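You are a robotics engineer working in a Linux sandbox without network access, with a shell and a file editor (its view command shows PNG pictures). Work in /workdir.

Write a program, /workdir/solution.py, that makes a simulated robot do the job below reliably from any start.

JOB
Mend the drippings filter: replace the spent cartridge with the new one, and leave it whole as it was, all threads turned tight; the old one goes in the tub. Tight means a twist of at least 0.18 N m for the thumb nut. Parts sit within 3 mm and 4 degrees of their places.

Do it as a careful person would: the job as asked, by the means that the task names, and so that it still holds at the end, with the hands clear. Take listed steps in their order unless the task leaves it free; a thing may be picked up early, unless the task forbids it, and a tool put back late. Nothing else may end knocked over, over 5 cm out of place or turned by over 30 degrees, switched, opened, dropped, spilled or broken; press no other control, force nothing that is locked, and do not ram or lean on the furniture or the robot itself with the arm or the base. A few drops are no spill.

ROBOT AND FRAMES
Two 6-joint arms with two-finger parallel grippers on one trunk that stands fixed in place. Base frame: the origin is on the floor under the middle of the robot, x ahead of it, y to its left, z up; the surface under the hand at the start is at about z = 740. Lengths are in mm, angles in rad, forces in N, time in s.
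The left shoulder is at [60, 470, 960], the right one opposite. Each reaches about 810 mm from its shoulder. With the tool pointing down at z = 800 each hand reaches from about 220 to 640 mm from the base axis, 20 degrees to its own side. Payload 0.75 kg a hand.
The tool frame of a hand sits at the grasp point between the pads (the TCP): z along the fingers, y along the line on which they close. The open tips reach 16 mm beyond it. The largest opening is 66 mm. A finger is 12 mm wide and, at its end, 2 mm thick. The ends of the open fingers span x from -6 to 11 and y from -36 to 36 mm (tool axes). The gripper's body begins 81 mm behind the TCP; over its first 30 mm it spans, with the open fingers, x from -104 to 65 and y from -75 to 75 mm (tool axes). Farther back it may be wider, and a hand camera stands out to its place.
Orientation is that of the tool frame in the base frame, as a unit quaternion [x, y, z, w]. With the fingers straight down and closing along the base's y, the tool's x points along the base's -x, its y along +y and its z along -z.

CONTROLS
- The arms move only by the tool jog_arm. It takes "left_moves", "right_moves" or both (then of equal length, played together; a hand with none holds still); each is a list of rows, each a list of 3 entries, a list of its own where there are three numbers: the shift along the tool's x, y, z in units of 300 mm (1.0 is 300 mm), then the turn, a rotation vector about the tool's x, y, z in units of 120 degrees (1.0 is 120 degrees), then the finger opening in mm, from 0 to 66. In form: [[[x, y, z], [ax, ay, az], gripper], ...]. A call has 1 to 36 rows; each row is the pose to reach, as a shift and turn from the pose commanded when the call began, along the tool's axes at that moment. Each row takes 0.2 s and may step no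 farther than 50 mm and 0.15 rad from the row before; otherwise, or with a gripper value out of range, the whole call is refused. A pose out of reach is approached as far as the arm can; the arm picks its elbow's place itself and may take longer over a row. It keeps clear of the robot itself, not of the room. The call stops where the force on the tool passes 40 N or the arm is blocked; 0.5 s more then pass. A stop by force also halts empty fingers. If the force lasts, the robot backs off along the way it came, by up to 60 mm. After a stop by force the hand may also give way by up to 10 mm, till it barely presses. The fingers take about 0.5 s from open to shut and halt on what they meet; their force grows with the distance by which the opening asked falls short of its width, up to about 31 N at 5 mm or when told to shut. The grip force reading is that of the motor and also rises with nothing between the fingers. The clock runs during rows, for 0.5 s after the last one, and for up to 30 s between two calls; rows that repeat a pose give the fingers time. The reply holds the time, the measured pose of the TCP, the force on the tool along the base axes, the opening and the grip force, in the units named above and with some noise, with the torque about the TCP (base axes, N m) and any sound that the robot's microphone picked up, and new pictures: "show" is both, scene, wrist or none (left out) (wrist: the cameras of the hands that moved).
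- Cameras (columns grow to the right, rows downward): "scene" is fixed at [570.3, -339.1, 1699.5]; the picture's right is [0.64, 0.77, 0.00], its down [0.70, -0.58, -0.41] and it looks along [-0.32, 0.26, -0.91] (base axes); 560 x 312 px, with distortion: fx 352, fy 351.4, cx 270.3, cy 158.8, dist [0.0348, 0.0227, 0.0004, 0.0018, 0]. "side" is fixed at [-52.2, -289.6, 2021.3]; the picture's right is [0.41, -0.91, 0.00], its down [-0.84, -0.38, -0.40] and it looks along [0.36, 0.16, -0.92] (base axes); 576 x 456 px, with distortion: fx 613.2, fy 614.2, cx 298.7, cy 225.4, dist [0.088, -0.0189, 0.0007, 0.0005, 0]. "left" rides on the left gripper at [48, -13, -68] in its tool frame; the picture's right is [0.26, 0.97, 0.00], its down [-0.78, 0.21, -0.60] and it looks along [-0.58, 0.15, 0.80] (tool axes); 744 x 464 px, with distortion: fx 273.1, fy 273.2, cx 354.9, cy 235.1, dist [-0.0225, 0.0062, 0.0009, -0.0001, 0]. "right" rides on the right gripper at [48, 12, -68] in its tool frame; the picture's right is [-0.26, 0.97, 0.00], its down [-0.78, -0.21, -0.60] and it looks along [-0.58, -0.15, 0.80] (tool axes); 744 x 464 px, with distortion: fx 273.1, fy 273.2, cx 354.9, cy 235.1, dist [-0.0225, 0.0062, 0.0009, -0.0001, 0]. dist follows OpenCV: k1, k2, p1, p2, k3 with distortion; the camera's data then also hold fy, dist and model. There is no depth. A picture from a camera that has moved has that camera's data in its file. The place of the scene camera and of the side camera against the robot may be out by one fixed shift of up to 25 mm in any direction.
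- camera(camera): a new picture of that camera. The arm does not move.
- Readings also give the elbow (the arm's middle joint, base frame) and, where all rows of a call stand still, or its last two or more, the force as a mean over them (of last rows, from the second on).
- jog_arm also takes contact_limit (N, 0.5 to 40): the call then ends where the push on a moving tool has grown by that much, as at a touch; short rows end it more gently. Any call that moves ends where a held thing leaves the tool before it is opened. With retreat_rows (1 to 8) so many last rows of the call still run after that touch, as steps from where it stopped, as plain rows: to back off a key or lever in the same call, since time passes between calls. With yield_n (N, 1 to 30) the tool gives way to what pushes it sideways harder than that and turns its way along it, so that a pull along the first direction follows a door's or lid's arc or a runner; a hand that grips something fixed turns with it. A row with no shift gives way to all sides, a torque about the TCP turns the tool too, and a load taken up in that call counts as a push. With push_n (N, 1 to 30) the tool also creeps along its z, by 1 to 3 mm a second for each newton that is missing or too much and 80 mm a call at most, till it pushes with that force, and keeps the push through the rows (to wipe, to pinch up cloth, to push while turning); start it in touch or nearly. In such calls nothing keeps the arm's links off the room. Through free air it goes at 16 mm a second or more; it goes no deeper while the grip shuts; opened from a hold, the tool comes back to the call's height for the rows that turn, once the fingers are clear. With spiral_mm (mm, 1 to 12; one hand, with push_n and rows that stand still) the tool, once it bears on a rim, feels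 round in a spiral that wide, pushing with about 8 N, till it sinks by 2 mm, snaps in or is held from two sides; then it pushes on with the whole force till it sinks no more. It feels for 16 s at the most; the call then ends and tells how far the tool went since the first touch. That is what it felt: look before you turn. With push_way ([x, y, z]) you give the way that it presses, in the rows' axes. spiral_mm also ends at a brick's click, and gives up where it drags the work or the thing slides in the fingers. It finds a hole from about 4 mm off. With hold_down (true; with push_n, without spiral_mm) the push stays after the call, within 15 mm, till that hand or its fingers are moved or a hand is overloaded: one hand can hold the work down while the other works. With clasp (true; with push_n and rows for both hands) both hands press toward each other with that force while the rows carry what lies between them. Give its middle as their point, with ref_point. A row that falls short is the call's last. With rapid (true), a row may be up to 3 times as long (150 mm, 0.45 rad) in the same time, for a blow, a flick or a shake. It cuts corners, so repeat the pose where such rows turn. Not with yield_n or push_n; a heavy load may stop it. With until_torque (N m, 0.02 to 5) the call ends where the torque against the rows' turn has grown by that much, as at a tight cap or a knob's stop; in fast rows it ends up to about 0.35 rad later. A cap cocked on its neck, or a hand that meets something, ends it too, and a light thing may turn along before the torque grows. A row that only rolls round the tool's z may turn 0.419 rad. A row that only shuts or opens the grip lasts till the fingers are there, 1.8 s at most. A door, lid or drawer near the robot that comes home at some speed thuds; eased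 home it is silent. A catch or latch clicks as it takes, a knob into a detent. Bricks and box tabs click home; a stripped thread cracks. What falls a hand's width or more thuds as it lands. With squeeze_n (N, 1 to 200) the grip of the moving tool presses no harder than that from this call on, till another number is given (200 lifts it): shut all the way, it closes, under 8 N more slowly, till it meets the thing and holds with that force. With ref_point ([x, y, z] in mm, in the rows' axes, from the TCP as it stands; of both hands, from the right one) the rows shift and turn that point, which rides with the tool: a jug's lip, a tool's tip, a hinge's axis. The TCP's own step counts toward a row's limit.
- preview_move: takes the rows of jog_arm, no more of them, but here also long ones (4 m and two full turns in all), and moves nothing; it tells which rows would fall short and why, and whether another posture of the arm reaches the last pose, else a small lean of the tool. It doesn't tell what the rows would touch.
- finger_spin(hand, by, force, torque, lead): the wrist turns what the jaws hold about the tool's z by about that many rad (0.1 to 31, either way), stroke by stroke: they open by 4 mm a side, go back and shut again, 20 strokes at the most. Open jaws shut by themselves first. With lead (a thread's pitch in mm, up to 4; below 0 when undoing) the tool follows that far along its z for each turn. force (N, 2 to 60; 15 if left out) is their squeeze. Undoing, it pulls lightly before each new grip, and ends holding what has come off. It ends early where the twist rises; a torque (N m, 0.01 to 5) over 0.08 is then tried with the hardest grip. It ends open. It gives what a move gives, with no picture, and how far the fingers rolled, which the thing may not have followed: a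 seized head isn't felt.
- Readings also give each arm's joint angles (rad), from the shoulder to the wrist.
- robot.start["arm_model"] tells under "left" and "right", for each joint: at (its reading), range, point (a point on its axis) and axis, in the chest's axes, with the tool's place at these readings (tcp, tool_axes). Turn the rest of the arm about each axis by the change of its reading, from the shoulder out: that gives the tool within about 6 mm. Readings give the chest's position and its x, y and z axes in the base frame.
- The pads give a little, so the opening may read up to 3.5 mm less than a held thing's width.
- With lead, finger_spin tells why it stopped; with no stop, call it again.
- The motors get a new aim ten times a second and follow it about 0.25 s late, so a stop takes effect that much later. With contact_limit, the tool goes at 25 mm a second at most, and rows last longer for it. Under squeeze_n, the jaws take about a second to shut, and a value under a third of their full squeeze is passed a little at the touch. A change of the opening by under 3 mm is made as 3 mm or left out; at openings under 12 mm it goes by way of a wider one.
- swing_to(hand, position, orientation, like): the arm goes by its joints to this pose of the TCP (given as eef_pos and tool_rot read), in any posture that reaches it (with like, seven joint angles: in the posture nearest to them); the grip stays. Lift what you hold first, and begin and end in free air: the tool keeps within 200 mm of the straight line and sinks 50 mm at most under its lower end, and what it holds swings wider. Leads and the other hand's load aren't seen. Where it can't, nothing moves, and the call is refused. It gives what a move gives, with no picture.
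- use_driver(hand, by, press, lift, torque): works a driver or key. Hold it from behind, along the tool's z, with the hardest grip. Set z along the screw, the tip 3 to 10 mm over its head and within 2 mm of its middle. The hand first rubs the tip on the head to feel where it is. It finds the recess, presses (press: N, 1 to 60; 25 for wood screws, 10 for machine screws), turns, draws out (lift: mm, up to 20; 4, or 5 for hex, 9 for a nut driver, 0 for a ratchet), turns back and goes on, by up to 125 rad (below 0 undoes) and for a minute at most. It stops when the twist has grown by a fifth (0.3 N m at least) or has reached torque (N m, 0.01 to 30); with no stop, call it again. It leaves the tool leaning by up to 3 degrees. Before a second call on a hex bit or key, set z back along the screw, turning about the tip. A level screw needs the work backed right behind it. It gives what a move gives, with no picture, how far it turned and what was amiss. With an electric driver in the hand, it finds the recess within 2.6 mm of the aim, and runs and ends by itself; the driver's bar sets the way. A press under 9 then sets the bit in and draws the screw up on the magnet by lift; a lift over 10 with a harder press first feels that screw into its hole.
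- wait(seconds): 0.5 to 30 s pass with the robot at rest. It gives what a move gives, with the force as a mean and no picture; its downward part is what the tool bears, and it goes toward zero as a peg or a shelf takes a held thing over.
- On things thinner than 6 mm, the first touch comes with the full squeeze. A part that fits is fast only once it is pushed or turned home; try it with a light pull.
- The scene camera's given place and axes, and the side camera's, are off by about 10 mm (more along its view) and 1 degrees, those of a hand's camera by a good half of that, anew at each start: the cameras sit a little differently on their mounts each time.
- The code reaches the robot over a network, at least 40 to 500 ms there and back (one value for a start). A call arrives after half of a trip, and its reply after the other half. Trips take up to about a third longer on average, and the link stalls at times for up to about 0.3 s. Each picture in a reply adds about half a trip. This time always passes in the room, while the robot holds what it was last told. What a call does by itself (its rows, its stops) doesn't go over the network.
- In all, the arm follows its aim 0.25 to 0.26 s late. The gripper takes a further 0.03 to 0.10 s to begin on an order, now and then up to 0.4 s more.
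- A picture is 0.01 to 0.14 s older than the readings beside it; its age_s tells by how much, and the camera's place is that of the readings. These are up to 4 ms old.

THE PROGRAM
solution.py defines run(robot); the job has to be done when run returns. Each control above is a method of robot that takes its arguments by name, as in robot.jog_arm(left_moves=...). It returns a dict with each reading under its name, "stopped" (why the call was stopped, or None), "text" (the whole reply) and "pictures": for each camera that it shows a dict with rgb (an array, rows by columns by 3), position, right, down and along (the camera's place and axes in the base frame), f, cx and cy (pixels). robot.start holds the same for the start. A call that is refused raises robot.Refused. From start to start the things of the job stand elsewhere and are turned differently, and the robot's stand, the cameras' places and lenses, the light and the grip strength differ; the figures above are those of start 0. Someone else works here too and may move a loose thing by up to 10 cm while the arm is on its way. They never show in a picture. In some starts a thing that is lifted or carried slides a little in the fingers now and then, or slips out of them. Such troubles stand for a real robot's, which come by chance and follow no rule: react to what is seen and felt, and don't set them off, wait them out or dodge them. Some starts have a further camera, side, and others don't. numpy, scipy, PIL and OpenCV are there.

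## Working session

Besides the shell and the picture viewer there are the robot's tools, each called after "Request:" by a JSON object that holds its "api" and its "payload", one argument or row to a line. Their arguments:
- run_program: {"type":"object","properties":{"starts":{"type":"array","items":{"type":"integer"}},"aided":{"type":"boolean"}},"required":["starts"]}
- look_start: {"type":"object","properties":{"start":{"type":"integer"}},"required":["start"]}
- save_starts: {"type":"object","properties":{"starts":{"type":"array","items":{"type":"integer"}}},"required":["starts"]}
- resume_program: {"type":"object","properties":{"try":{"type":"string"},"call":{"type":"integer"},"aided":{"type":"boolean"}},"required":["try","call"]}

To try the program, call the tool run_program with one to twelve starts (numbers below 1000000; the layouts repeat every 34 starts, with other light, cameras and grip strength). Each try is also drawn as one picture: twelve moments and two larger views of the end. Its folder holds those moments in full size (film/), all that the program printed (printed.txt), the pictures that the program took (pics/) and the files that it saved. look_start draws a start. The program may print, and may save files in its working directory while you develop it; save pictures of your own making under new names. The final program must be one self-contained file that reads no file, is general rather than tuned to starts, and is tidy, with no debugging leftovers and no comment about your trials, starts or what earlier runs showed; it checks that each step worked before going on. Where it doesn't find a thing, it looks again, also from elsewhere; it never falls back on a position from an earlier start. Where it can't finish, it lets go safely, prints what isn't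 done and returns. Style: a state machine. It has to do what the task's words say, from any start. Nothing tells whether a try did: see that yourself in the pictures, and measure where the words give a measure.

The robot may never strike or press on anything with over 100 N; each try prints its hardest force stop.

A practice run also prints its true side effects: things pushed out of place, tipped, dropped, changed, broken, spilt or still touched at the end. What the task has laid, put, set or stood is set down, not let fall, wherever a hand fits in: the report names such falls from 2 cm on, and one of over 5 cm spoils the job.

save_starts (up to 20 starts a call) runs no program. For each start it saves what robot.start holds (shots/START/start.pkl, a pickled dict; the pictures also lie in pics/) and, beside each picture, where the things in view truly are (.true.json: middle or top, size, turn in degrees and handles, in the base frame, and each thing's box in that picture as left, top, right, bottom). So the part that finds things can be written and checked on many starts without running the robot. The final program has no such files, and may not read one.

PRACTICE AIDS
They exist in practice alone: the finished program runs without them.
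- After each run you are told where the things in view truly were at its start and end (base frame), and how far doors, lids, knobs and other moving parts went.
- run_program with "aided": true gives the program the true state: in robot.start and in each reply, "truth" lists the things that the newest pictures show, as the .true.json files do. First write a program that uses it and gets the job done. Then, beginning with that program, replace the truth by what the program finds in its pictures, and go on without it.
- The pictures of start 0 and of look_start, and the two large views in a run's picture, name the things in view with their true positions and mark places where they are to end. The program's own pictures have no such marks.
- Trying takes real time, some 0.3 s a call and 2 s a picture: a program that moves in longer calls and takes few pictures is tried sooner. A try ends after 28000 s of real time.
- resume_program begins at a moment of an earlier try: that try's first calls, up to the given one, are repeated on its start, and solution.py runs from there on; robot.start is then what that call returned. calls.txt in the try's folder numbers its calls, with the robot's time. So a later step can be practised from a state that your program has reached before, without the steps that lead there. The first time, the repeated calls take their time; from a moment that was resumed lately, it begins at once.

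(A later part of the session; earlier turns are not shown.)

View /workdir/tmp/m.png

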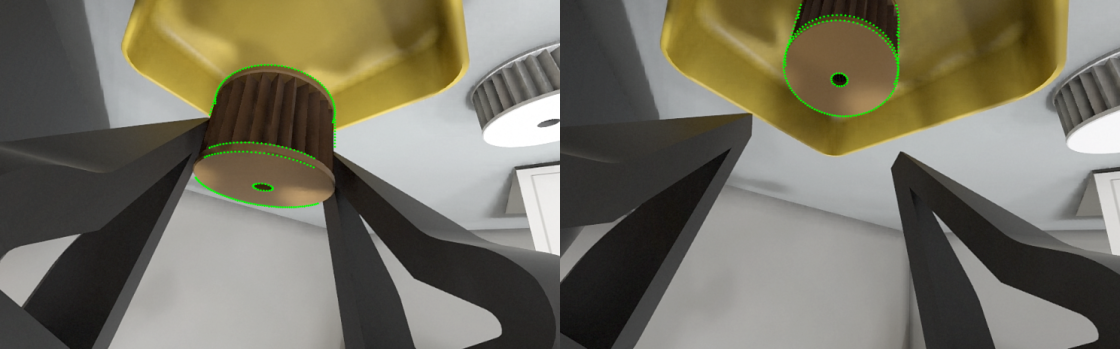

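```bash
cd /workdir && ls && wc -l src/* && cat mk.sh && cat src/50_job.py
```

```text
__pycache__
base.py
bx.py
bx.sh
dev.py
dv.py
ed.py
ex.py
fing.py
fing2.py
geo.py
lg.sh
mk.sh
mont.py
pics
runs
shots
solution.py
src
start0
t1.py
t2.py
t3.py
t4.py
t5.py
t6.py
t7.py
t8.py
t9.py
tmp
tplan.py
  421 src/10_vision.py
  369 src/20_arm.py
  160 src/30_parts.py
  177 src/40_world.py
  435 src/50_job.py
   50 src/90_dev.py
 1612 total
#!/bin/bash
cd /workdir; cat src/[1-5]*.py > solution.py; [ "$1" = final ] || cat src/90_dev.py >> solution.py; python3 -m py_compile solution.py && wc -l solution.py


# ------------------------------------------------------------------ the job

class State(Enum):
    SURVEY = auto()
    CHOOSE = auto()
    SEARCH = auto()
    APPROACH = auto()
    UNSCREW = auto()
    GRASP = auto()
    SET_DOWN = auto()
    MOUNT = auto()
    RELEASE = auto()
    TIGHTEN = auto()
    RECOVER = auto()
    FINISH = auto()
    GIVE_UP = auto()
    DONE = auto()


class Stopped(Exception):
    """The robot broke off a move, or the held part is gone."""


ASSEMBLY = (NEW, DISC, NUT, SLEEVE, BASKET, LID)
MOST_SETBACKS = 20
STROKE, THREAD_PITCH, SPIN_HEIGHT, SPIN_OPENING = 2.6, 1.0, 13.5, 38
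TWIST = 0.27


class Job:
    """The state machine. Each state is a method that returns the next state."""

    def __init__(self, robot):
        self.link = Link(robot)
        self.arms = [Arm(self.link, name) for name in ("left", "right")]
        self.world = World()
        self.arm = None       # the arm that is out over the table
        self.move = None      # the carry under way
        self.held = None      # the carried part's place in the tool's frame
        self.missing = None   # what is being searched for
        self.setbacks = []

    def run(self):
        state = State.SURVEY
        while state is not State.DONE:
            state = self.step(state)

    def step(self, state):
        try:
            return getattr(self, state.name.lower())()
        except (Stopped, self.link.robot.Refused) as trouble:
            return self.setback(str(trouble), State.RECOVER)

    def setback(self, why, state):
        self.setbacks.append(why)
        return state if len(self.setbacks) <= MOST_SETBACKS else State.GIVE_UP

    def lose(self, thing, why):
        self.missing = thing
        return self.setback(why, State.SEARCH)

    # moving

    def go(self, *goals, **options):
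        if not self.arm.go(*goals, **options):
            raise Stopped(self.link.state["stopped"])
        if self.held and not self.holds():
            raise Stopped(f"the {self.move.part.name} left the fingers")

    def holds(self):
        part = self.move.part
        return abs(self.arm.gap - part.width) < min(4, 0.6 * part.width)

    def travel(self, goal):
        load = foot_points(self.move.part, self.held) if self.held else np.zeros((0, 3))
        self.go(*self.world.route(self.arm, self.arm.eased(goal), load))

    def use(self, arm):
        """Gives the table to one arm, or to none."""
        if self.arm is not None and self.arm is not arm:
            self.arm.opening = 66
            self.travel(self.arm.rest)
        self.arm = arm

    def grasping(self, place, yaw):
        """The tool's frame that takes the part at a place."""
        grasp = self.move.part.grasp(np.zeros(3), pointing(yaw, self.move.lean), self.arm.side)
        return Frame(place.p, swing(UP, place.a)) @ grasp

    def holding(self, place):
        """The tool's frame that has the held part at a place."""
        R = pointing(self.move.put_yaw, self.move.lean)
        R = swing(R @ self.held.a, place.a) @ R
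        return Frame(place.p - R @ self.held.p, R)

    def height_over(self, place):
        return ((self.arm.tool @ self.held).p - place.p) @ place.a

    def lower(self, place, step, lowest):
        """Lowers the held part toward a place, step by step, till it bears on something; gives its height then."""
        asked = self.height_over(place)
        while asked > lowest and self.height_over(place) - asked < 4:
            asked = max(asked - step, lowest)
            self.go(self.holding(place.raised(asked)), step=6, free=False)
        return self.height_over(place)

    # seeing

    def carried(self):
        return [(self.move.part.shape, self.arm.tool @ self.held)] if self.held else []

    def see_filter(self, view, within, also=()):
        world = self.world
        fit = locate(world.filter_shape(also), Axis(world.filter.p, UP), view, within, 1.2, self.carried())
        if fit.good:
            world.filter = fit.place
        return fit.good

    def see(self, part, view, within):
        """Finds a part anew near its known place; on the filter, it goes by the filter first."""
        world = self.world
        if world.where[part] is Where.FILTER:
            if not self.see_filter(view, within):
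                return False
            expected, within = world.place(part), (3, 2)
        else:
            expected = Axis(world.place(part).p, UP)
        fit = locate(part.shape, expected, view, within, 1.2, world.hiding(part))
        if fit.good:
            world.places[part] = fit.place
            if part is NUT and world.where[part] is Where.FILTER:
                world.rise = (fit.place.p - world.filter.p) @ world.filter.a - NUT.seat
        return fit.good

    def see_held(self, view):
        """Measures how the part sits in the fingers."""
        tool = self.arm.tool
        fit = locate(self.move.part.shape, tool @ self.held, view, (5, 5), 1.5)
        if fit.good:
            self.held = tool.inverse() @ fit.place
        return fit.good

    def spot_part(self, part, views):
        """Where on the table the views show a part that is none of those known."""
        world = self.world
        known = [world.places[other].p for other in world.parts(Where.TABLE) + world.parts(Where.TUB) if other is not part]
        fits = [fit for view in views for fit in scan(part.shape, view, world.table, world.hiding(part))
                if fit.good and all(np.linalg.norm(fit.place.p - foot) > 25 for foot in known + [world.filter.p])]
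        votes = [sum(other.share - 0.4 for other in fits if np.linalg.norm(other.place.p - fit.place.p) < 20)
                 + fit.count / 1e4 for fit in fits]
        if fits:
            world.where[part], world.places[part] = Where.TABLE, fits[np.argmax(votes)].place
        return bool(fits)

    # SURVEY: the cameras' mounts, the arms' errors, and what is where

    def survey(self):
        world, shots, sightings = self.world, [], []

        def shoot(frame):
            self.go(frame)
            shots.append((self.arm, self.arm.q, self.arm.look()))
            return shots[-1][2]

        for self.arm in self.arms:
            self.go(self.arm.rest)
        for self.arm in self.arms:
            self.calibrate()
            for yaw in (45, 15, 75):
                view = shoot(Frame(np.array([290, 200 * self.arm.side, 1110.0]), pointing(-yaw * self.arm.side, 25)))
                world.filter = world.filter or find_whole_filter(view)
                if world.filter:
                    break
            self.go(self.arm.rest)
        for self.arm in self.arms if world.filter else ():
            for yaw, lean, far in ((35, 15, 200), (0, 0, 160), (-35, 15, 200)):
                frame = self.arm.lookout(world.filter.p + (LID.entry + 10) * UP, yaw, lean, far)
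                step = frame and find_whole_filter(shoot(frame))
                if step:
                    world.filter = step
                    sightings.append((self.arm, self.arm.q, self.arm.tool.inverse() @ step))
            self.go(self.arm.rest)
        self.arm = None
        if not sightings:
            return self.setback("the filter wasn't found", State.GIVE_UP)
        world.filter = fit_joint_errors(self.arms, sightings)
        for arm, q, view in shots:
            view.frame = arm.true_tool(q, arm.errors) @ arm.mount
        views = [view for _, _, view in shots]
        world.table = world.filter.p[2] - STEP_HEIGHT
        world.bare = find_bare_table(views, world.table)
        world.leaflet = find_leaflet(views, world.table)
        world.tub = find_tub(views, world.table, world.hiding())
        self.spot_part(NEW, views)
        return State.CHOOSE

    def calibrate(self):
        arm = self.arm
        for yaw in (25, 0, 50):
            self.go(Frame(np.array([270, 290 * arm.side, 1090.0]), pointing(-yaw * arm.side)))
            shots = [(arm.grip(opening), arm.picture()) for opening in (44, 66)]
            arm.mount, share = find_mount(NOMINAL_MOUNT[arm.name], [(picture, gap) for gap, picture in shots[::-1]])
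            if share > 0.8:
                break

    # CHOOSE: the next part, and how to carry it

    def next_step(self):
        world = self.world
        if world.where[SPENT] is Where.FILTER:
            part = max(world.parts(Where.FILTER), key=lambda part: part.seat + part.height)
            return part, Where.TUB if part is SPENT else Where.TABLE
        if world.where[SPENT] is not Where.TUB:
            return SPENT, Where.TUB
        for part in ASSEMBLY:
            if world.where[part] is not Where.FILTER or (part is NUT and not world.tight):
                return part, Where.FILTER
        return None, None

    def choose(self):
        world = self.world
        if world.tub is None:
            return self.lose(Where.TUB, "the tub isn't in sight")
        for part in world.parts(Where.LOST):
            return self.lose(part, f"the {part.name} isn't in sight")
        part, to = self.next_step()
        if part is None:
            return State.FINISH
        self.move = world.plan(part, self.arms, to, self.arm)
        if self.move is None:
            return self.setback(f"the {part.name} is out of reach", State.GIVE_UP)
        return State.APPROACH

    # SEARCH: for what has been moved or dropped

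    def search(self):
        return self.setback("not found", State.GIVE_UP)

    # APPROACH: the open fingers come down round the part, guided by the hand's camera

    def approach(self):
        world, move = self.world, self.move
        part, arm = move.part, move.arm
        self.use(arm)
        arm.opening = part.opening
        if move.to is Where.FILTER and not part.on_rod:
            self.travel(self.grasping(world.filter.raised(part.entry + 25), move.put_yaw))
            if not self.see_filter(arm.look(), (18, 12)):
                return self.lose(Where.FILTER, "the filter isn't where it was")
        for height, within in ((HOVER, (20, 12)), (16, (5, 5))):
            place = world.place(part) if height == HOVER else world.places[part]
            goal = self.grasping(place, move.pick_yaw).shifted(height * place.a)
            self.travel(goal) if height == HOVER else self.go(goal, step=15)
            if not self.see(part, arm.look(), within):
                return self.lose(Where.FILTER if world.where[part] is Where.FILTER else part,
                                 f"the {part.name} isn't where it was")
        if part is NUT and world.where[NUT] is Where.FILTER:
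            if move.to is Where.FILTER:
                return State.TIGHTEN
            if world.rise < NUT_TRAVEL - 0.7:
                return State.UNSCREW
        return State.GRASP

    # UNSCREW and TIGHTEN: strokes of the last joint, with the nut pressed down so that the crock stays put

    def take_nut(self, axis, roll, squeeze):
        arm = self.arm
        arm.grip(SPIN_OPENING)
        arm.roll(roll)
        tool = arm.tool
        goal = Frame(self.world.places[NUT].p + SPIN_HEIGHT * axis, swing(tool.R[:, 2], -axis) @ tool.R)
        if np.linalg.norm(goal.p - tool.p) > 5:
            self.go(goal, step=10)
        arm.settle(goal, 0.7, tries=3)
        arm.grip(0, squeeze)
        if not self.holds():
            raise Stopped("the fingers missed the thumb nut")
        return arm.q

    def leave_nut(self, turned):
        """Looks how high the nut stands after a turn, and takes the strain out of the joints."""
        world = self.world
        world.rise = np.clip(world.rise + turned * THREAD_PITCH / (2 * np.pi), 0, NUT_TRAVEL)
        seen = self.see(NUT, self.arm.look(), (5, 4))
        self.arm.relax()
        if not seen:
            raise Stopped("the thumb nut isn't in sight")

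    def twist(self):
        return abs(self.arm.reading("ft_torque")[2])

    def unscrew(self):
        arm, world = self.arm, self.world
        axis, free = world.filter.a, 0
        for _ in range(16):
            free += world.rise > NUT_TRAVEL - 0.7
            q = self.take_nut(axis, -STROKE, 200)
            if world.tight:
                arm.press(q, 14)
                arm.roll(0.3 - STROKE, 0.1)
                world.tight = False
            arm.press(q, 6)
            arm.roll(STROKE)
            self.leave_nut(2 * STROKE)
            if free == 2:
                arm.grip(NUT.opening)
                arm.roll(0)
                return State.GRASP
        return self.setback("the thumb nut doesn't come off", State.GIVE_UP)

    def tighten(self):
        arm, world = self.arm, self.world
        axis, idle = world.filter.a, []
        for _ in range(16):
            q = self.take_nut(axis, STROKE, 16 if world.rise < 2 else 200)
            arm.press(q, 6)
            seated = arm.roll(-STROKE, 0.41 if world.rise > 1.5 else 0.2, until_torque=0.1)["stopped"]
            if not seated:
                idle.append(self.twist())
            drawn_up = seated and self.draw_up(np.median(idle or [0.06]))
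            self.leave_nut(arm.rolled - STROKE)
            if drawn_up and world.rise < 1.5:
                world.tight = True
                arm.grip(NUT.opening)
                arm.roll(0)
                self.go(arm.eased(arm.tool.shifted(HOVER * UP)))
                return State.CHOOSE
        return self.setback("the thumb nut doesn't come tight", State.GIVE_UP)

    def draw_up(self, idle):
        """Turns the seated nut on in small steps; True once the twist is there."""
        arm = self.arm
        arm.grip(0)
        arm.press(arm.q, 14)
        for _ in range(25):
            if arm.rolled < -STROKE - 0.3:
                break
            arm.roll(arm.rolled - 0.03)
            arm.send([arm.aim] * 2)
            if self.twist() > idle + TWIST:
                return True
        return False

    # GRASP: take hold, and lift the part clear

    def grasp(self):
        world, move, arm = self.world, self.move, self.arm
        part = move.part
        goal = self.grasping(world.places[part], move.pick_yaw)
        self.go(goal, step=10)
        arm.settle(goal, 0.9, tries=3)
        arm.grip(0)
        if not self.holds():
            raise Stopped(f"the fingers missed the {part.name}")
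        tool, place = arm.tool, world.places[part]
        lift = 25
        if world.where[part] is Where.FILTER:
            lift = (ROD_TIP if part.on_rod else world.top(part)) - world.seat(part) + 10
        if part is NUT and world.where[part] is Where.FILTER:
            self.go(tool.shifted(8 * place.a), step=6, free=False)
            if (arm.tool.p - tool.p) @ place.a < 4:
                arm.relax()
                return self.setback("the thumb nut is still on its thread", State.UNSCREW)
        self.held = tool.inverse() @ place
        world.where[part] = Where.HAND
        self.go(tool.shifted(lift * place.a), step=12)
        self.see_held(arm.look())
        return State.MOUNT if move.to is Where.FILTER else State.SET_DOWN

    # SET_DOWN, MOUNT and RELEASE

    def set_down(self):
        move = self.move
        spot = Axis(move.foot, UP)
        self.travel(self.holding(spot.raised(60 if move.to is Where.TUB else 25)))
        self.see_held(self.arm.look())
        self.go(self.holding(spot.raised(8)), step=15)
        self.lower(spot, 5, -28)
        return State.RELEASE

    def mount(self):
        world, arm, part = self.world, self.arm, self.move.part
        seat = part.seat + NUT_TRAVEL * (part is NUT)
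        self.travel(self.holding(world.filter.raised(max(world.top(), part.entry) + 18)))
        view = arm.look()
        self.see_held(view)
        if part.on_rod and not self.see_filter(view, (18, 12)):
            return self.lose(Where.FILTER, "the filter isn't where it was")
        for _ in range(4):
            self.go(self.holding(world.filter.raised(part.entry + 4)), step=12)
            for _ in range(3):
                arm.settle(self.holding(world.filter.raised(part.entry + 4)), 0.5, self.held.p, tries=4)
                view = arm.look()
                self.see_held(view)
                if part.on_rod or part is SLEEVE:
                    self.see_filter(view, (4, 4))
                if np.linalg.norm(arm.miss(self.holding(world.filter.raised(part.entry + 4)), self.held.p)[:2]) < 0.8:
                    break
            arm.nudge(self.holding(world.filter.raised(max(part.entry - 4, seat))), self.held.p, 0.6)
            if self.lower(world.filter.raised(seat), 11, -8) < 2.5:
                return State.RELEASE
        return self.setback(f"the {part.name} doesn't go on", State.GIVE_UP)

    def release(self):
        world, move, arm = self.world, self.move, self.arm
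        part = move.part
        arm.relax()
        world.places[part], world.where[part], self.held = arm.tool @ self.held, move.to, None
        if part is NUT:
            world.rise = NUT_TRAVEL
        arm.grip(part.opening)
        self.go(arm.eased(arm.tool.shifted(HOVER * UP)), step=20)
        if not self.see(part, arm.look(), (8, 6)):
            return self.lose(part, f"the {part.name} isn't where it was put")
        return State.CHOOSE

    # RECOVER, FINISH and GIVE_UP

    def recover(self):
        return State.GIVE_UP

    def finish(self):
        self.use(None)
        print("The new cartridge is in, the filter is whole and tight, and the spent one is in the tub.")
        return State.DONE

    def give_up(self):
        print("Not done:", self.setbacks)
        return State.DONE


def run(robot):
    Job(robot).run()
```

```bash
cd /workdir && cat src/20_arm.py
```

```text
# ------------------------------------------------------------------ the arms

def pointing(yaw, lean=0.0):
    """Tool axes with the fingers down, their tips leant toward yaw and the camera behind (degrees)."""
    return turn(np.multiply.outer(np.radians(yaw), UP)) @ turn([0, -math.radians(lean), 0]) @ np.diag([-1.0, 1.0, -1.0])


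def between(a, b, step, degrees):
    """Frames on the straight way from a to b, with b as the last."""
    rotation = turn_of(a.R.T @ b.R)
    count = max(1, math.ceil(max(np.linalg.norm(b.p - a.p) / step, math.degrees(np.linalg.norm(rotation)) / degrees)))
    return [Frame(a.p + (b.p - a.p) * k / count, a.R @ turn(rotation * k / count)) for k in range(1, count + 1)]


def beyond(excess, scale):
    """A cost that sets in where a limit is passed."""
    return (np.maximum(excess, 0) / scale) ** 2


class Chain:
    """The six joints of an arm: waist, shoulder, elbow, forearm roll, wrist pitch, wrist roll."""

    def __init__(self, model, chest):
        self.used = [j for j, axis in enumerate(model["axis"]) if any(axis)]
        self.at = np.array(model["at"])[self.used]
        self.range = np.array(model["range"])[self.used]
        self.points = np.array(model["point"])[self.used] @ chest.R.T + chest.p
        self.axes = unit(np.array(model["axis"])[self.used]) @ chest.R.T
        self.tool = chest @ Frame(np.array(model["tcp"]), turn(turn_of(np.array(model["tool_axes"]).T)))
        self.shoulder = self.points[1]
        upper = self.points[2] - self.shoulder
        self.upper, self.fore = np.linalg.norm(upper), np.linalg.norm(self.points[4] - self.points[2])
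        self.hand = np.linalg.norm(self.tool.p - self.points[4])
        self.lowest = math.atan2(upper[2], np.cross(self.axes[1], UP) @ upper) + self.at[1] - self.range[1, 1]

    def links(self, q):
        """The tool's frame, and each joint's point and axis."""
        frame, points, axes = Frame(np.zeros(3), np.eye(3)), [], []
        for point, axis, R in zip(self.points, self.axes, turn(self.axes * (q - self.at)[:, None])):
            points.append(frame.p + frame.R @ point)
            axes.append(frame.R @ axis)
            frame = frame @ Frame(point - R @ point, R)
        return frame @ self.tool, np.array(points), np.array(axes)

    def forward(self, q):
        return self.links(q)[0]

    def jacobian(self, q, point=None):
        """Shift of a point that rides with the tool (the TCP if left out) and the tool's turn, per joint."""
        tool, points, axes = self.links(q)
        return np.vstack([np.cross(axes, (tool.p if point is None else point) - points).T, axes.T])

    def weight(self, q):
        """Torque of the links' weight on each joint."""
        tool, points, axes = self.links(q)
        masses = ((2, points[1:3].mean(0), 0.8), (3, points[[2, 4]].mean(0), 0.7), (5, tool.p - 120 * tool.R[:, 2], 0.9))
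        return sum(-9.81e-3 * mass * np.cross(axes, middle - points)[:, 2] * (np.arange(6) < carriers)
                   for carriers, middle, mass in masses)

    def inverse(self, goal, q):
        q = np.array(q, float)
        for _ in range(40):
            tool, points, axes = self.links(q)
            miss = np.r_[goal.p - tool.p, 200 * turn_of(goal.R @ tool.R.T)]
            if np.abs(miss).max() < 0.01:
                break
            J = np.vstack([np.cross(axes, tool.p - points).T, 200 * axes.T])
            step = np.linalg.solve(J.T @ J + 4 * np.eye(6), J.T @ miss)
            q += step * min(1, 0.3 / np.abs(step).max())
            q[2] = max(q[2], STRAIGHT_ELBOW)
        return q

    def stretch(self, tool):
        """Distance from the shoulder to the wrist."""
        return np.linalg.norm(tool.p - self.hand * tool.R[..., 2] - self.shoulder, axis=-1)

    def spare(self, tool):
        """How many degrees the shoulder has left to its limit, and the wrist to being straight."""
        reach = tool.p - self.hand * tool.R[..., 2] - self.shoulder
        stretch, out = np.linalg.norm(reach, axis=-1), unit(reach * [1, 1, 0])
        rise = np.arcsin(reach[..., 2] / stretch)
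        bend = np.arccos(np.clip(stretch / (self.upper + self.fore), 0, 1))
        dip = np.arctan2(-tool.R[..., 2, 2], (tool.R[..., 2] * out).sum(-1))
        return np.degrees(rise + bend - self.lowest), np.degrees(rise - bend + dip)

    def strain(self, tool):
        """How awkward tool frames are: infinite where the elbow, the shoulder or the wrist would be at its end."""
        stretch, (shoulder, wrist) = self.stretch(tool), self.spare(tool)
        cost = beyond(stretch - 540, 30) + beyond(10 - shoulder, 5) + beyond(35 - wrist, 10)
        return np.where((stretch > FULL_STRETCH) | (shoulder < 3.5) | (wrist < 18), np.inf, cost)


STRAIGHT_ELBOW = 0.27
EASY_STRETCH, FULL_STRETCH = 590, 602.5
JOINT_STEP = np.array([0.08, 0.06, 0.08, 0.12, 0.12, 0.14])
JOINT_STILL = np.radians([0.03, 0.06, 0.06, 0.1, 0.08, 0.15])
JOINT_SCATTER = np.radians([0.13, 0.25, 0.35, 0.15, 0.25, 0.2])
JOINT_GIVE = np.radians([0.3, 0.19, 0.25, 1.2, 1.0, 5.0])
NOMINAL_MOUNT = {"left": Frame(np.array([47.6, -12.5, -67.8]), turn(turn_of(np.array(
                     [[0.2565, 0.9665, 0], [-0.7755, 0.2058, -0.597], [-0.577, 0.1531, 0.8022]]).T))),
                 "right": Frame(np.array([47.6, 12.5, -67.8]), turn(turn_of(np.array(
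                     [[-0.2565, 0.9665, 0], [-0.7755, -0.2058, -0.597], [-0.577, -0.1531, 0.8022]]).T)))}


class Link:
    """The robot and its newest readings."""

    def __init__(self, robot):
        self.robot, self.state = robot, dict(robot.start)

    def call(self, control, **arguments):
        reply = getattr(self.robot, control)(**arguments)
        self.state.update(reply)
        return reply


class Arm:
    """One arm, moved in true base coordinates: it allows for its joints' reading errors, sag and friction."""

    def __init__(self, link, name):
        self.link, self.name = link, name
        self.side = 1 if name == "left" else -1
        axes = turn(turn_of(np.array(link.state["chest axes"]).T))
        self.chain = Chain(link.state["arm_model"][name], Frame(np.array(link.state["chest position"], float), axes))
        self.mount = NOMINAL_MOUNT[name]
        self.errors = np.zeros(6)
        self.opening = 66.0
        self.undo = -np.sign(self.chain.axes[5] @ self.chain.tool.R[:, 2])
        self.rest = Frame(np.array([240, 380 * self.side, 1090.0]), pointing(-15 * self.side))
        self.friction = np.zeros((2, 6))
        self.doubt = np.diag(np.r_[np.zeros(6), [0.002] * 6, [0.001] * 6] ** 2)
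        self.find_aim()

    # readings

    def reading(self, what):
        return self.link.state[f"{self.name}_{what}"]

    @property
    def q(self):
        """The joints' readings, sharpened by the finer reading of the tool's position."""
        q = np.array(self.reading("joint angles"))[self.chain.used]
        J = np.vstack([self.chain.jacobian(q)[:3] / 0.1, np.eye(6) / 0.0006])
        miss = np.r_[(self.reading("eef_pos") - self.chain.forward(q).p) / 0.1, np.zeros(6)]
        return q + np.linalg.lstsq(J, miss, rcond=None)[0]

    @property
    def gap(self):
        return self.reading("finger_gap")

    @property
    def tool(self):
        return self.true_tool(self.q, self.errors)

    def true_tool(self, q, errors):
        return self.chain.forward(q + errors + self.bend(q))

    def joints_for(self, tool, seed):
        q = self.chain.inverse(tool, seed + self.errors)
        return q - self.errors - self.bend(q)

    def bend(self, q):
        """How far the hand's weight bends the wrist beyond its readings."""
        return self.chain.weight(q) * [0, 0, 0, 0.017, 0.017, 0]

    def azimuth(self, point):
        way = point - self.chain.shoulder
        return np.degrees(np.arctan2(way[..., 1], way[..., 0]))

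    def eased(self, tool):
        """A frame in free air brought into easy reach, by leaning the fingers in or out or else by drawing back."""
        out = unit((tool.p - self.chain.shoulder) * [1, 1, 0])
        outward = turn(np.cross(out, UP) * 0.02)
        for _ in range(90):
            too_far, too_straight = self.chain.stretch(tool) > EASY_STRETCH, self.chain.spare(tool)[1] < 20
            if too_far and (too_straight or tool.R[:, 2] @ out > 0.55):
                tool = tool.shifted(-5 * out)
            elif too_far or too_straight:
                tool = Frame(tool.p, (outward if too_far else outward.T) @ tool.R)
            else:
                break
        return tool

    # seeing

    def picture(self):
        return self.send([self.aim], show="wrist")["pictures"][self.name]

    def view_of(self, picture):
        tool = self.tool
        view = View(picture, tool @ self.mount)
        for side in (-1, 1):
            for body in FINGER_BODIES:
                view.hide(finger_points(body, self.gap, side) @ tool.R.T + tool.p)
        return view

    def look(self):
        return self.view_of(self.picture())

    def facing(self, point, yaw, lean, far):
        """The tool frame from which the camera sees a point between the fingers, far mm off."""
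        R = pointing(yaw, lean)
        return Frame(point - unit(R @ [-48, 0, 85]) * far - R @ self.mount.p, R)

    def lookout(self, point, yaw, lean, far):
        """A frame in easy reach that faces a point, from farther off if need be; yaw counts from the arm's way."""
        while far < 420:
            frame = self.facing(point, self.azimuth(point) + yaw, lean, far)
            if self.chain.stretch(frame) < EASY_STRETCH:
                return frame
            yaw, lean, far = 0.9 * yaw, min(lean + 3, 25), far + 10
        return None

    # the aim: the joint angles that the motors have been told, which the robot doesn't report

    def dead_band(self, q):
        """How far each joint's aim leads it when it turns down, and when it turns up."""
        weight = self.chain.weight(q)
        middle = -weight * np.radians([0, 0.19, 0.105, 0.8, 0.5, 0]) + self.friction[0]
        half = np.radians([0.14, 0.51 + 0.09 * abs(weight[1]), 0.44, 0.05, 0.22, 0.16]) + self.friction[1]
        return np.array([middle - half, middle + half])

    def lead(self, q, way):
        low, high = self.dead_band(q)
        return (low + high) / 2 + way * (high - low) / 2

    def find_aim(self):
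        """Guesses the aim anew, after the robot has set it by itself."""
        q = self.q
        self.aim = q + self.lead(q, 0)
        spread = self.chain.jacobian(q, self.chain.shoulder) * (self.lead(q, 1) - self.lead(q, 0) + 0.003)
        self.doubt[:6], self.doubt[:, :6] = 0, 0
        self.doubt[:6, :6] = spread @ spread.T

    def learn_aim(self, way):
        """A Kalman step on the aim and the dead bands, from where the joints that turned came to rest."""
        q, moved = self.q, way != 0
        to_joints = np.linalg.inv(self.chain.jacobian(self.aim, self.chain.shoulder))
        H = np.hstack([-to_joints, np.eye(6), np.diag(way)])[moved]
        self.doubt += np.diag(np.r_[[0.05] * 3, [1e-4] * 3, [3e-4] * 6, [1e-4] * 6] ** 2)
        spread = H @ self.doubt @ H.T + np.diag(JOINT_SCATTER[moved] ** 2)
        limit = 2.5 * np.sqrt(np.diag(spread))
        gain = self.doubt @ H.T @ np.linalg.inv(spread)
        change = gain @ np.clip((self.aim - q - self.lead(q, way))[moved], -limit, limit)
        self.doubt -= gain @ H @ self.doubt
        self.aim = self.aim + to_joints @ change[:6]
        self.friction += change[6:].reshape(2, 6)

    # moving

    def jog(self, steps, **options):
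        rows = [[(step.p / 300).tolist(), (turned / math.radians(120)).tolist(), float(self.opening)]
                for step, turned in steps]
        return self.link.call("jog_arm", **{f"{self.name}_moves": rows}, **options)

    def send(self, aims, **options):
        """Takes the joints' aims through a list of values."""
        start, frames = self.chain.forward(self.aim), []
        for aim in aims:
            frames += between(frames[-1] if frames else start, self.chain.forward(aim), 48, 8.3)
        steps = [start.inverse() @ frame for frame in frames]
        turns = [turn_of(step.R) for step in steps]
        if len(aims) > 1 and (len(frames) > 36 or np.linalg.norm(turns, axis=1).max() > 2.8):
            reply = self.send(aims[:len(aims) // 2], **options)
            return reply if reply["stopped"] else self.send(aims[len(aims) // 2:], **options)
        reply = self.jog(zip(steps, turns), **options)
        self.aim = np.array(aims[-1])
        if reply["stopped"] or "out of reach" in reply["text"]:
            self.find_aim()
        return reply

    def follow(self, frames, free=True):
        """Takes the tool through frames, with each joint's aim leading it across its dead band."""
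        q = last = first = self.q
        lead, way, aims = self.aim - q, np.zeros(6), []
        for frame in frames:
            q = self.joints_for(frame, q)
            moved = np.abs(q - last) > JOINT_STILL
            way = np.where(moved, np.sign(q - last), way)
            last = np.where(moved, q, last)
            aims.append(last + np.where(way == 0, lead, self.lead(q, way)))
            aims[-1][2] = max(aims[-1][2], STRAIGHT_ELBOW)
        reply = self.send(aims)
        if free and not reply["stopped"]:
            self.learn_aim(way * (np.abs(self.q - first) > 0.004))
        return reply

    def go(self, *goals, step=35.0, free=True):
        """Straight from frame to frame, gently at both ends; False if the robot stopped on the way."""
        fine, effort, q = [], [], self.q
        for goal in goals:
            fine += between(fine[-1] if fine else self.tool, goal, step / 4, 1.7)
        for frame in fine:
            last, q = q, self.joints_for(frame, q)
            effort.append(max(1 / 4, np.abs((q - last) / JOINT_STEP).max()))
        effort = np.cumsum(effort)
        count = math.ceil(effort[-1]) + (effort[-1] > 1)
        speed = np.minimum(1, np.minimum(np.arange(count) + 1, count - np.arange(count)) / 2)
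        picks = np.searchsorted(effort, np.cumsum(speed) / speed.sum() * effort[-1] - 1e-9)
        return not self.follow([fine[k] for k in picks], free)["stopped"]

    def miss(self, goal, tip):
        """From a point that rides with the tool to where it would be with the tool at a goal."""
        tool = self.tool
        return goal.p + goal.R @ tip - tool.p - tool.R @ tip

    def nudge(self, goal, tip, loose_z=1.5):
        """A small move by the few joints that serve best, as each joint that turns adds its scatter."""
        q, tool = self.q, self.tool
        weight = 1 / np.r_[0.3, 0.3, loose_z, np.radians([0.6, 0.6, 3])]
        J = self.chain.jacobian(q + self.errors, tool.p + tool.R @ tip) * weight[:, None]
        want = np.r_[self.miss(goal, tip), turn_of(goal.R @ tool.R.T)] * weight
        choices = []
        for moving in itertools.product((0, 1), repeat=6):
            step = np.linalg.lstsq(J * moving, want, rcond=None)[0] * moving
            choices.append((np.sum((J @ step - want) ** 2) + np.sum((0.5 * J * JOINT_SCATTER * moving) ** 2), step))
        step = min(choices[1:], key=lambda choice: choice[0])[1]
        aim = q + step + self.lead(q, np.sign(step))
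        aim[2] = max(aim[2], STRAIGHT_ELBOW)
        if not self.send([aim])["stopped"]:
            self.learn_aim(np.sign(step) * (np.abs(self.q - q) > 0.002))

    def settle(self, goal, within, tip=np.zeros(3), height=1.5, tries=6):
        """Nudges the tool till a point on it is within so many mm of its goal, level and in height."""
        for attempt in range(tries + 1):
            off = self.miss(goal, tip)
            leans = degrees_between(self.tool.R[:, 2], goal.R[:, 2])
            if math.hypot(*off[:2]) < within and abs(off[2]) < height and leans < 1.4:
                return True
            if attempt == 0 and leans >= 1.4:
                self.go(goal)
            elif attempt < tries:
                self.nudge(goal, tip, 0.3 * height / within)
        return False

    def press(self, q, newtons):
        """Holds the joints about q and bears down on what the tool touches."""
        torque = self.chain.jacobian(q)[2] * -newtons / 1000
        aim = q + JOINT_GIVE * torque + self.lead(q, np.sign(torque) * (np.abs(torque) > 0.3))
        aim[5] = self.aim[5]
        return self.send([(aim + self.aim) / 2, aim])

    def relax(self):
        """Takes all strain out of the joints, so that nothing springs when the fingers open."""
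        q = self.q
        return self.send([q + self.lead(q, 0)])

    @property
    def rolled(self):
        """The last joint's aim, counted the way that undoes a screw under the fingers."""
        return self.undo * self.aim[5]

    def roll(self, to, step=0.41, **options):
        """Turns the last joint alone."""
        by = to - self.rolled
        count = max(1, math.ceil(abs(by) / step))
        still = Frame(np.zeros(3), np.eye(3))
        reply = self.jog([(still, -UP * by * k / count) for k in range(1, count + 1)], **options)
        self.aim = np.r_[self.aim[:5], self.undo * to]
        if reply["stopped"]:
            self.find_aim()
        return reply

    def grip(self, opening, squeeze=200):
        self.opening = opening
        self.send([self.aim] * 2, squeeze_n=squeeze)
        return self.gap
```

```bash
cd /workdir && cat src/40_world.py
```

```text
# ------------------------------------------------------------------ the work place, and ways through it

class Where(Enum):
    FILTER = auto()
    TABLE = auto()
    TUB = auto()
    HAND = auto()
    LOST = auto()


@dataclass
class Move:
    """One carry of a part: by which arm, how the tool is turned at both ends, and where to."""
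    part: Part
    arm: Arm
    lean: float
    pick_yaw: float
    to: Where
    foot: np.ndarray
    put_yaw: float


HOVER = 42.0


def hand_points(opening):
    """Points on the hull of the fingers, the camera, the gripper's body and the wrist, in the tool's frame."""
    fingers = [(x, side * (opening / 2 + y), z) for side in (-1, 1) for x, y, z in
               ((-4, 3, 16), (10, 3, 16), (-14, 16, -15), (16, 16, -15), (-26, 25, -45), (26, 25, -45))]
    cross = [(x, y) for x in (-104, -70, -35, 0, 35, 65) for y in (-75, -40, 0, 40, 75) if abs(x) < 40 or abs(y) < 50]
    body = [(x, y, z) for x, y in cross for z in (-81, -150)]
    wrist = [(x, y, -200) for x in (-45, 45) for y in (-45, 45)]
    return np.array(fingers + [(68, -35, -55), (68, 35, -55)] + body + wrist, float)


def foot_points(part, place):
    u, v = across(place.a)
    angle = np.linspace(0, 2 * np.pi, 12, endpoint=False)[:, None]
    return np.vstack([place.p + radius * (np.cos(angle) * u + np.sin(angle) * v)
                      for radius in (part.radius, part.radius / 2)] + [place.p])


class World:
    """What is known of the table and the things on it."""

    def __init__(self):
        self.table = TABLE_ABOUT
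        self.filter = self.tub = self.leaflet = self.bare = None
        self.where = {part: Where.FILTER for part in (SPENT, DISC, NUT, SLEEVE, BASKET, LID)} | {NEW: Where.LOST}
        self.places = {}
        self.rise, self.tight = 0.0, True

    def parts(self, where):
        return [part for part in self.where if self.where[part] is where]

    def seat(self, part):
        return part.seat + self.rise * (part is NUT)

    def place(self, part):
        return self.filter.raised(self.seat(part)) if self.where[part] is Where.FILTER else self.places[part]

    def top(self, without=None):
        """The filter's height over the crock's step."""
        return max([ROD_TIP] + [self.seat(part) + part.height for part in self.parts(Where.FILTER) if part is not without])

    def filter_shape(self, also=()):
        """The filter as it stands. Of the parts that have play on the rod, only those named show edges."""
        shape = CROCK + SEAL
        for part in self.parts(Where.FILTER):
            raised = part.shape.raised(self.seat(part))
            shape += raised if part in also or not part.on_rod else raised.bulk()
        return shape

    def hiding(self, without=None):
        """Shapes and places of all that can hide a part."""
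        things = [(part.shape, self.place(part)) for part in self.parts(Where.FILTER) + self.parts(Where.TABLE)
                  if part is not without]
        return things + [(CROCK, self.filter)]

    def room(self, points, ignore=()):
        """How far points are from everything on the table, but for the things to ignore."""
        posts = [(self.places[part].p, part.radius, part.height) for part in self.parts(Where.TABLE) if part not in ignore]
        if Where.FILTER not in ignore:
            posts += [(self.filter.p, 64, 0), (self.filter.p, 20, ROD_TIP)]
            posts += [(self.filter.p, part.radius, self.seat(part) + part.height) for part in self.parts(Where.FILTER)]
        if self.tub is not None and Where.TUB not in ignore:
            posts.append((self.tub, TUB_RADIUS, TUB_HEIGHT - TUB_FLOOR))
        x, y, z = np.moveaxis(points, -1, 0)
        room = np.full(x.shape, 200.0)
        for foot, radius, height in posts:
            room = np.minimum(room, np.maximum(np.hypot(x - foot[0], y - foot[1]) - radius, z - foot[2] - height))
        if self.leaflet is not None:
            x, y, z = np.moveaxis((points - self.leaflet.p) @ self.leaflet.R, -1, 0)
            before = (z * LEAFLET_BACK - x * LEAFLET_HEIGHT) / math.hypot(LEAFLET_BACK, LEAFLET_HEIGHT)
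            room = np.minimum(room, np.max([before, np.abs(y) - LEAFLET_HALF, z - LEAFLET_HEIGHT], 0) - 8)
        return room

    def route(self, arm, goal, load):
        """Frames from the tool to a goal: the straight way, raised where the hand or its load needs room."""
        frames = [arm.tool] + between(arm.tool, goal, 25, 8)
        along = np.linalg.norm([(frame.p - goal.p)[:2] for frame in frames], axis=1)
        ramps = 1.2 * np.maximum(np.abs(along - along[:, None]) - 26, 0)
        for _ in range(2):
            lifts = np.max([self.headroom(arm, frame, load) for frame in frames] - ramps, 1)
            frames = [arm.eased(frame.shifted(lift * UP)) for frame, lift in zip(frames, lifts)]
        return frames + [goal]

    def headroom(self, arm, frame, load):
        """How far a frame has to be raised for the hand and its load to be clear."""
        lifts = np.arange(0, 330, 8.0)
        points = frame.p + np.vstack([hand_points(arm.gap), load]) @ frame.R.T + lifts[:, None, None] * UP
        room = np.minimum(self.room(points), points[..., 2] - self.table).min(1)
        return lifts[np.argmax(np.minimum(room, 20))]

    # choosing arm, lean, turn and parking spot

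    def site(self, part, arm, lean, where, feet):
        """For each place of a part's foot: the cost of the best grasp there, and that grasp's yaw."""
        lift = self.top(part) - part.seat + 4 if where is Where.FILTER else 0
        if where is Where.FILTER and part.on_rod:
            lift = ROD_TIP - part.seat + 3
        hull, costs, yaws = hand_points(part.opening), [], []
        for offset in part.yaws:
            yaws.append(arm.azimuth(feet) + arm.side * offset)
            tool = part.grasp(feet, pointing(yaws[-1], lean), arm.side)
            cost = np.maximum(arm.chain.strain(tool), arm.chain.strain(tool.shifted(lift * UP))) + (offset / 70) ** 2
            near = np.isfinite(cost)
            points = tool.p[near, None] + hull @ tool.R[near].transpose(0, 2, 1)
            room = self.room(points, (part, where)).min(1)
            cost[near] += np.where(room < 4, np.inf, beyond(35 - room, 10))
            costs.append(cost + (lean / 25) ** 2)
        best = np.argmin(costs, 0), np.arange(len(feet))
        return np.array(costs)[best], np.array(yaws)[best]

    def spots(self, part):
        """Places on the table where a part could stand, and what speaks against each."""
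        grid = level_grid(self.table)
        patch = disc_of(part.radius + 15).astype(np.float32)
        clutter = cv2.filter2D(1.0 - self.bare.astype(np.float32), -1, patch / patch.sum())
        feet, clutter = grid[::4, ::4].reshape(-1, 3), clutter[::4, ::4].ravel()
        outline = feet[:, None] + foot_points(part, Axis(np.zeros(3), UP))
        room = np.minimum(self.room(outline, (part,)), self.room(outline - 60 * UP, (part,))).min(1)
        cost = 25 * clutter + beyond(45 - room, 12) + np.linalg.norm(feet - self.filter.p, axis=1) / 400
        wanted = [self.places[other].p for other in (NEW, SPENT) if other is not part and self.where[other] is Where.TABLE]
        for foot in wanted + [self.tub] * (self.where[SPENT] is not Where.TUB):
            apart = np.linalg.norm((feet - foot)[:, :2], axis=1) - part.radius
            cost += beyond((160 if part.height > 60 else 80) - apart, 12)
        usable = (room > 15) & (clutter < 0.3) & (feet[:, 0] > 280 + part.radius / 2) & (np.abs(feet[:, 1]) < 500 - part.radius)
        return feet[usable], cost[usable]

    def plan(self, part, arms, to, busy):
        """The best next move of a part: straight to where it is to go, or else onto the table on the way there."""
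        source = self.where[part]
        last = Where.FILTER if to is Where.TABLE else to
        end = self.tub if last is Where.TUB else self.filter.at(part.seat)
        feet, against = self.spots(part)
        holds = [(arm, lean) for arm in arms for lean in part.leans]
        picks = [self.site(part, *hold, source, self.place(part).p[None]) for hold in holds]
        stops = [self.site(part, *hold, Where.TABLE, feet) for hold in holds]
        ends = [self.site(part, *hold, last, end[None]) for hold in holds]
        onward = np.min([stop[0] + final[0] for stop, final in zip(stops, ends)], 0)
        options = []
        for (arm, lean), (first, yaw), stop, final in zip(holds, picks, stops, ends):
            first = first[0] + 0.5 * (arm is not busy)
            if to is not Where.TABLE:
                options.append((first + final[0][0], Move(part, arm, lean, yaw[0], to, end, final[1][0])))
            if len(feet):
                total = first + stop[0] + against + onward + RELAY_COST
                k = total.argmin()
                options.append((total[k], Move(part, arm, lean, yaw[0], Where.TABLE, feet[k], stop[1][k])))
        cost, move = min(options, key=lambda option: option[0], default=(np.inf, None))
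        return move if np.isfinite(cost) else None


RELAY_COST = 5.0
```

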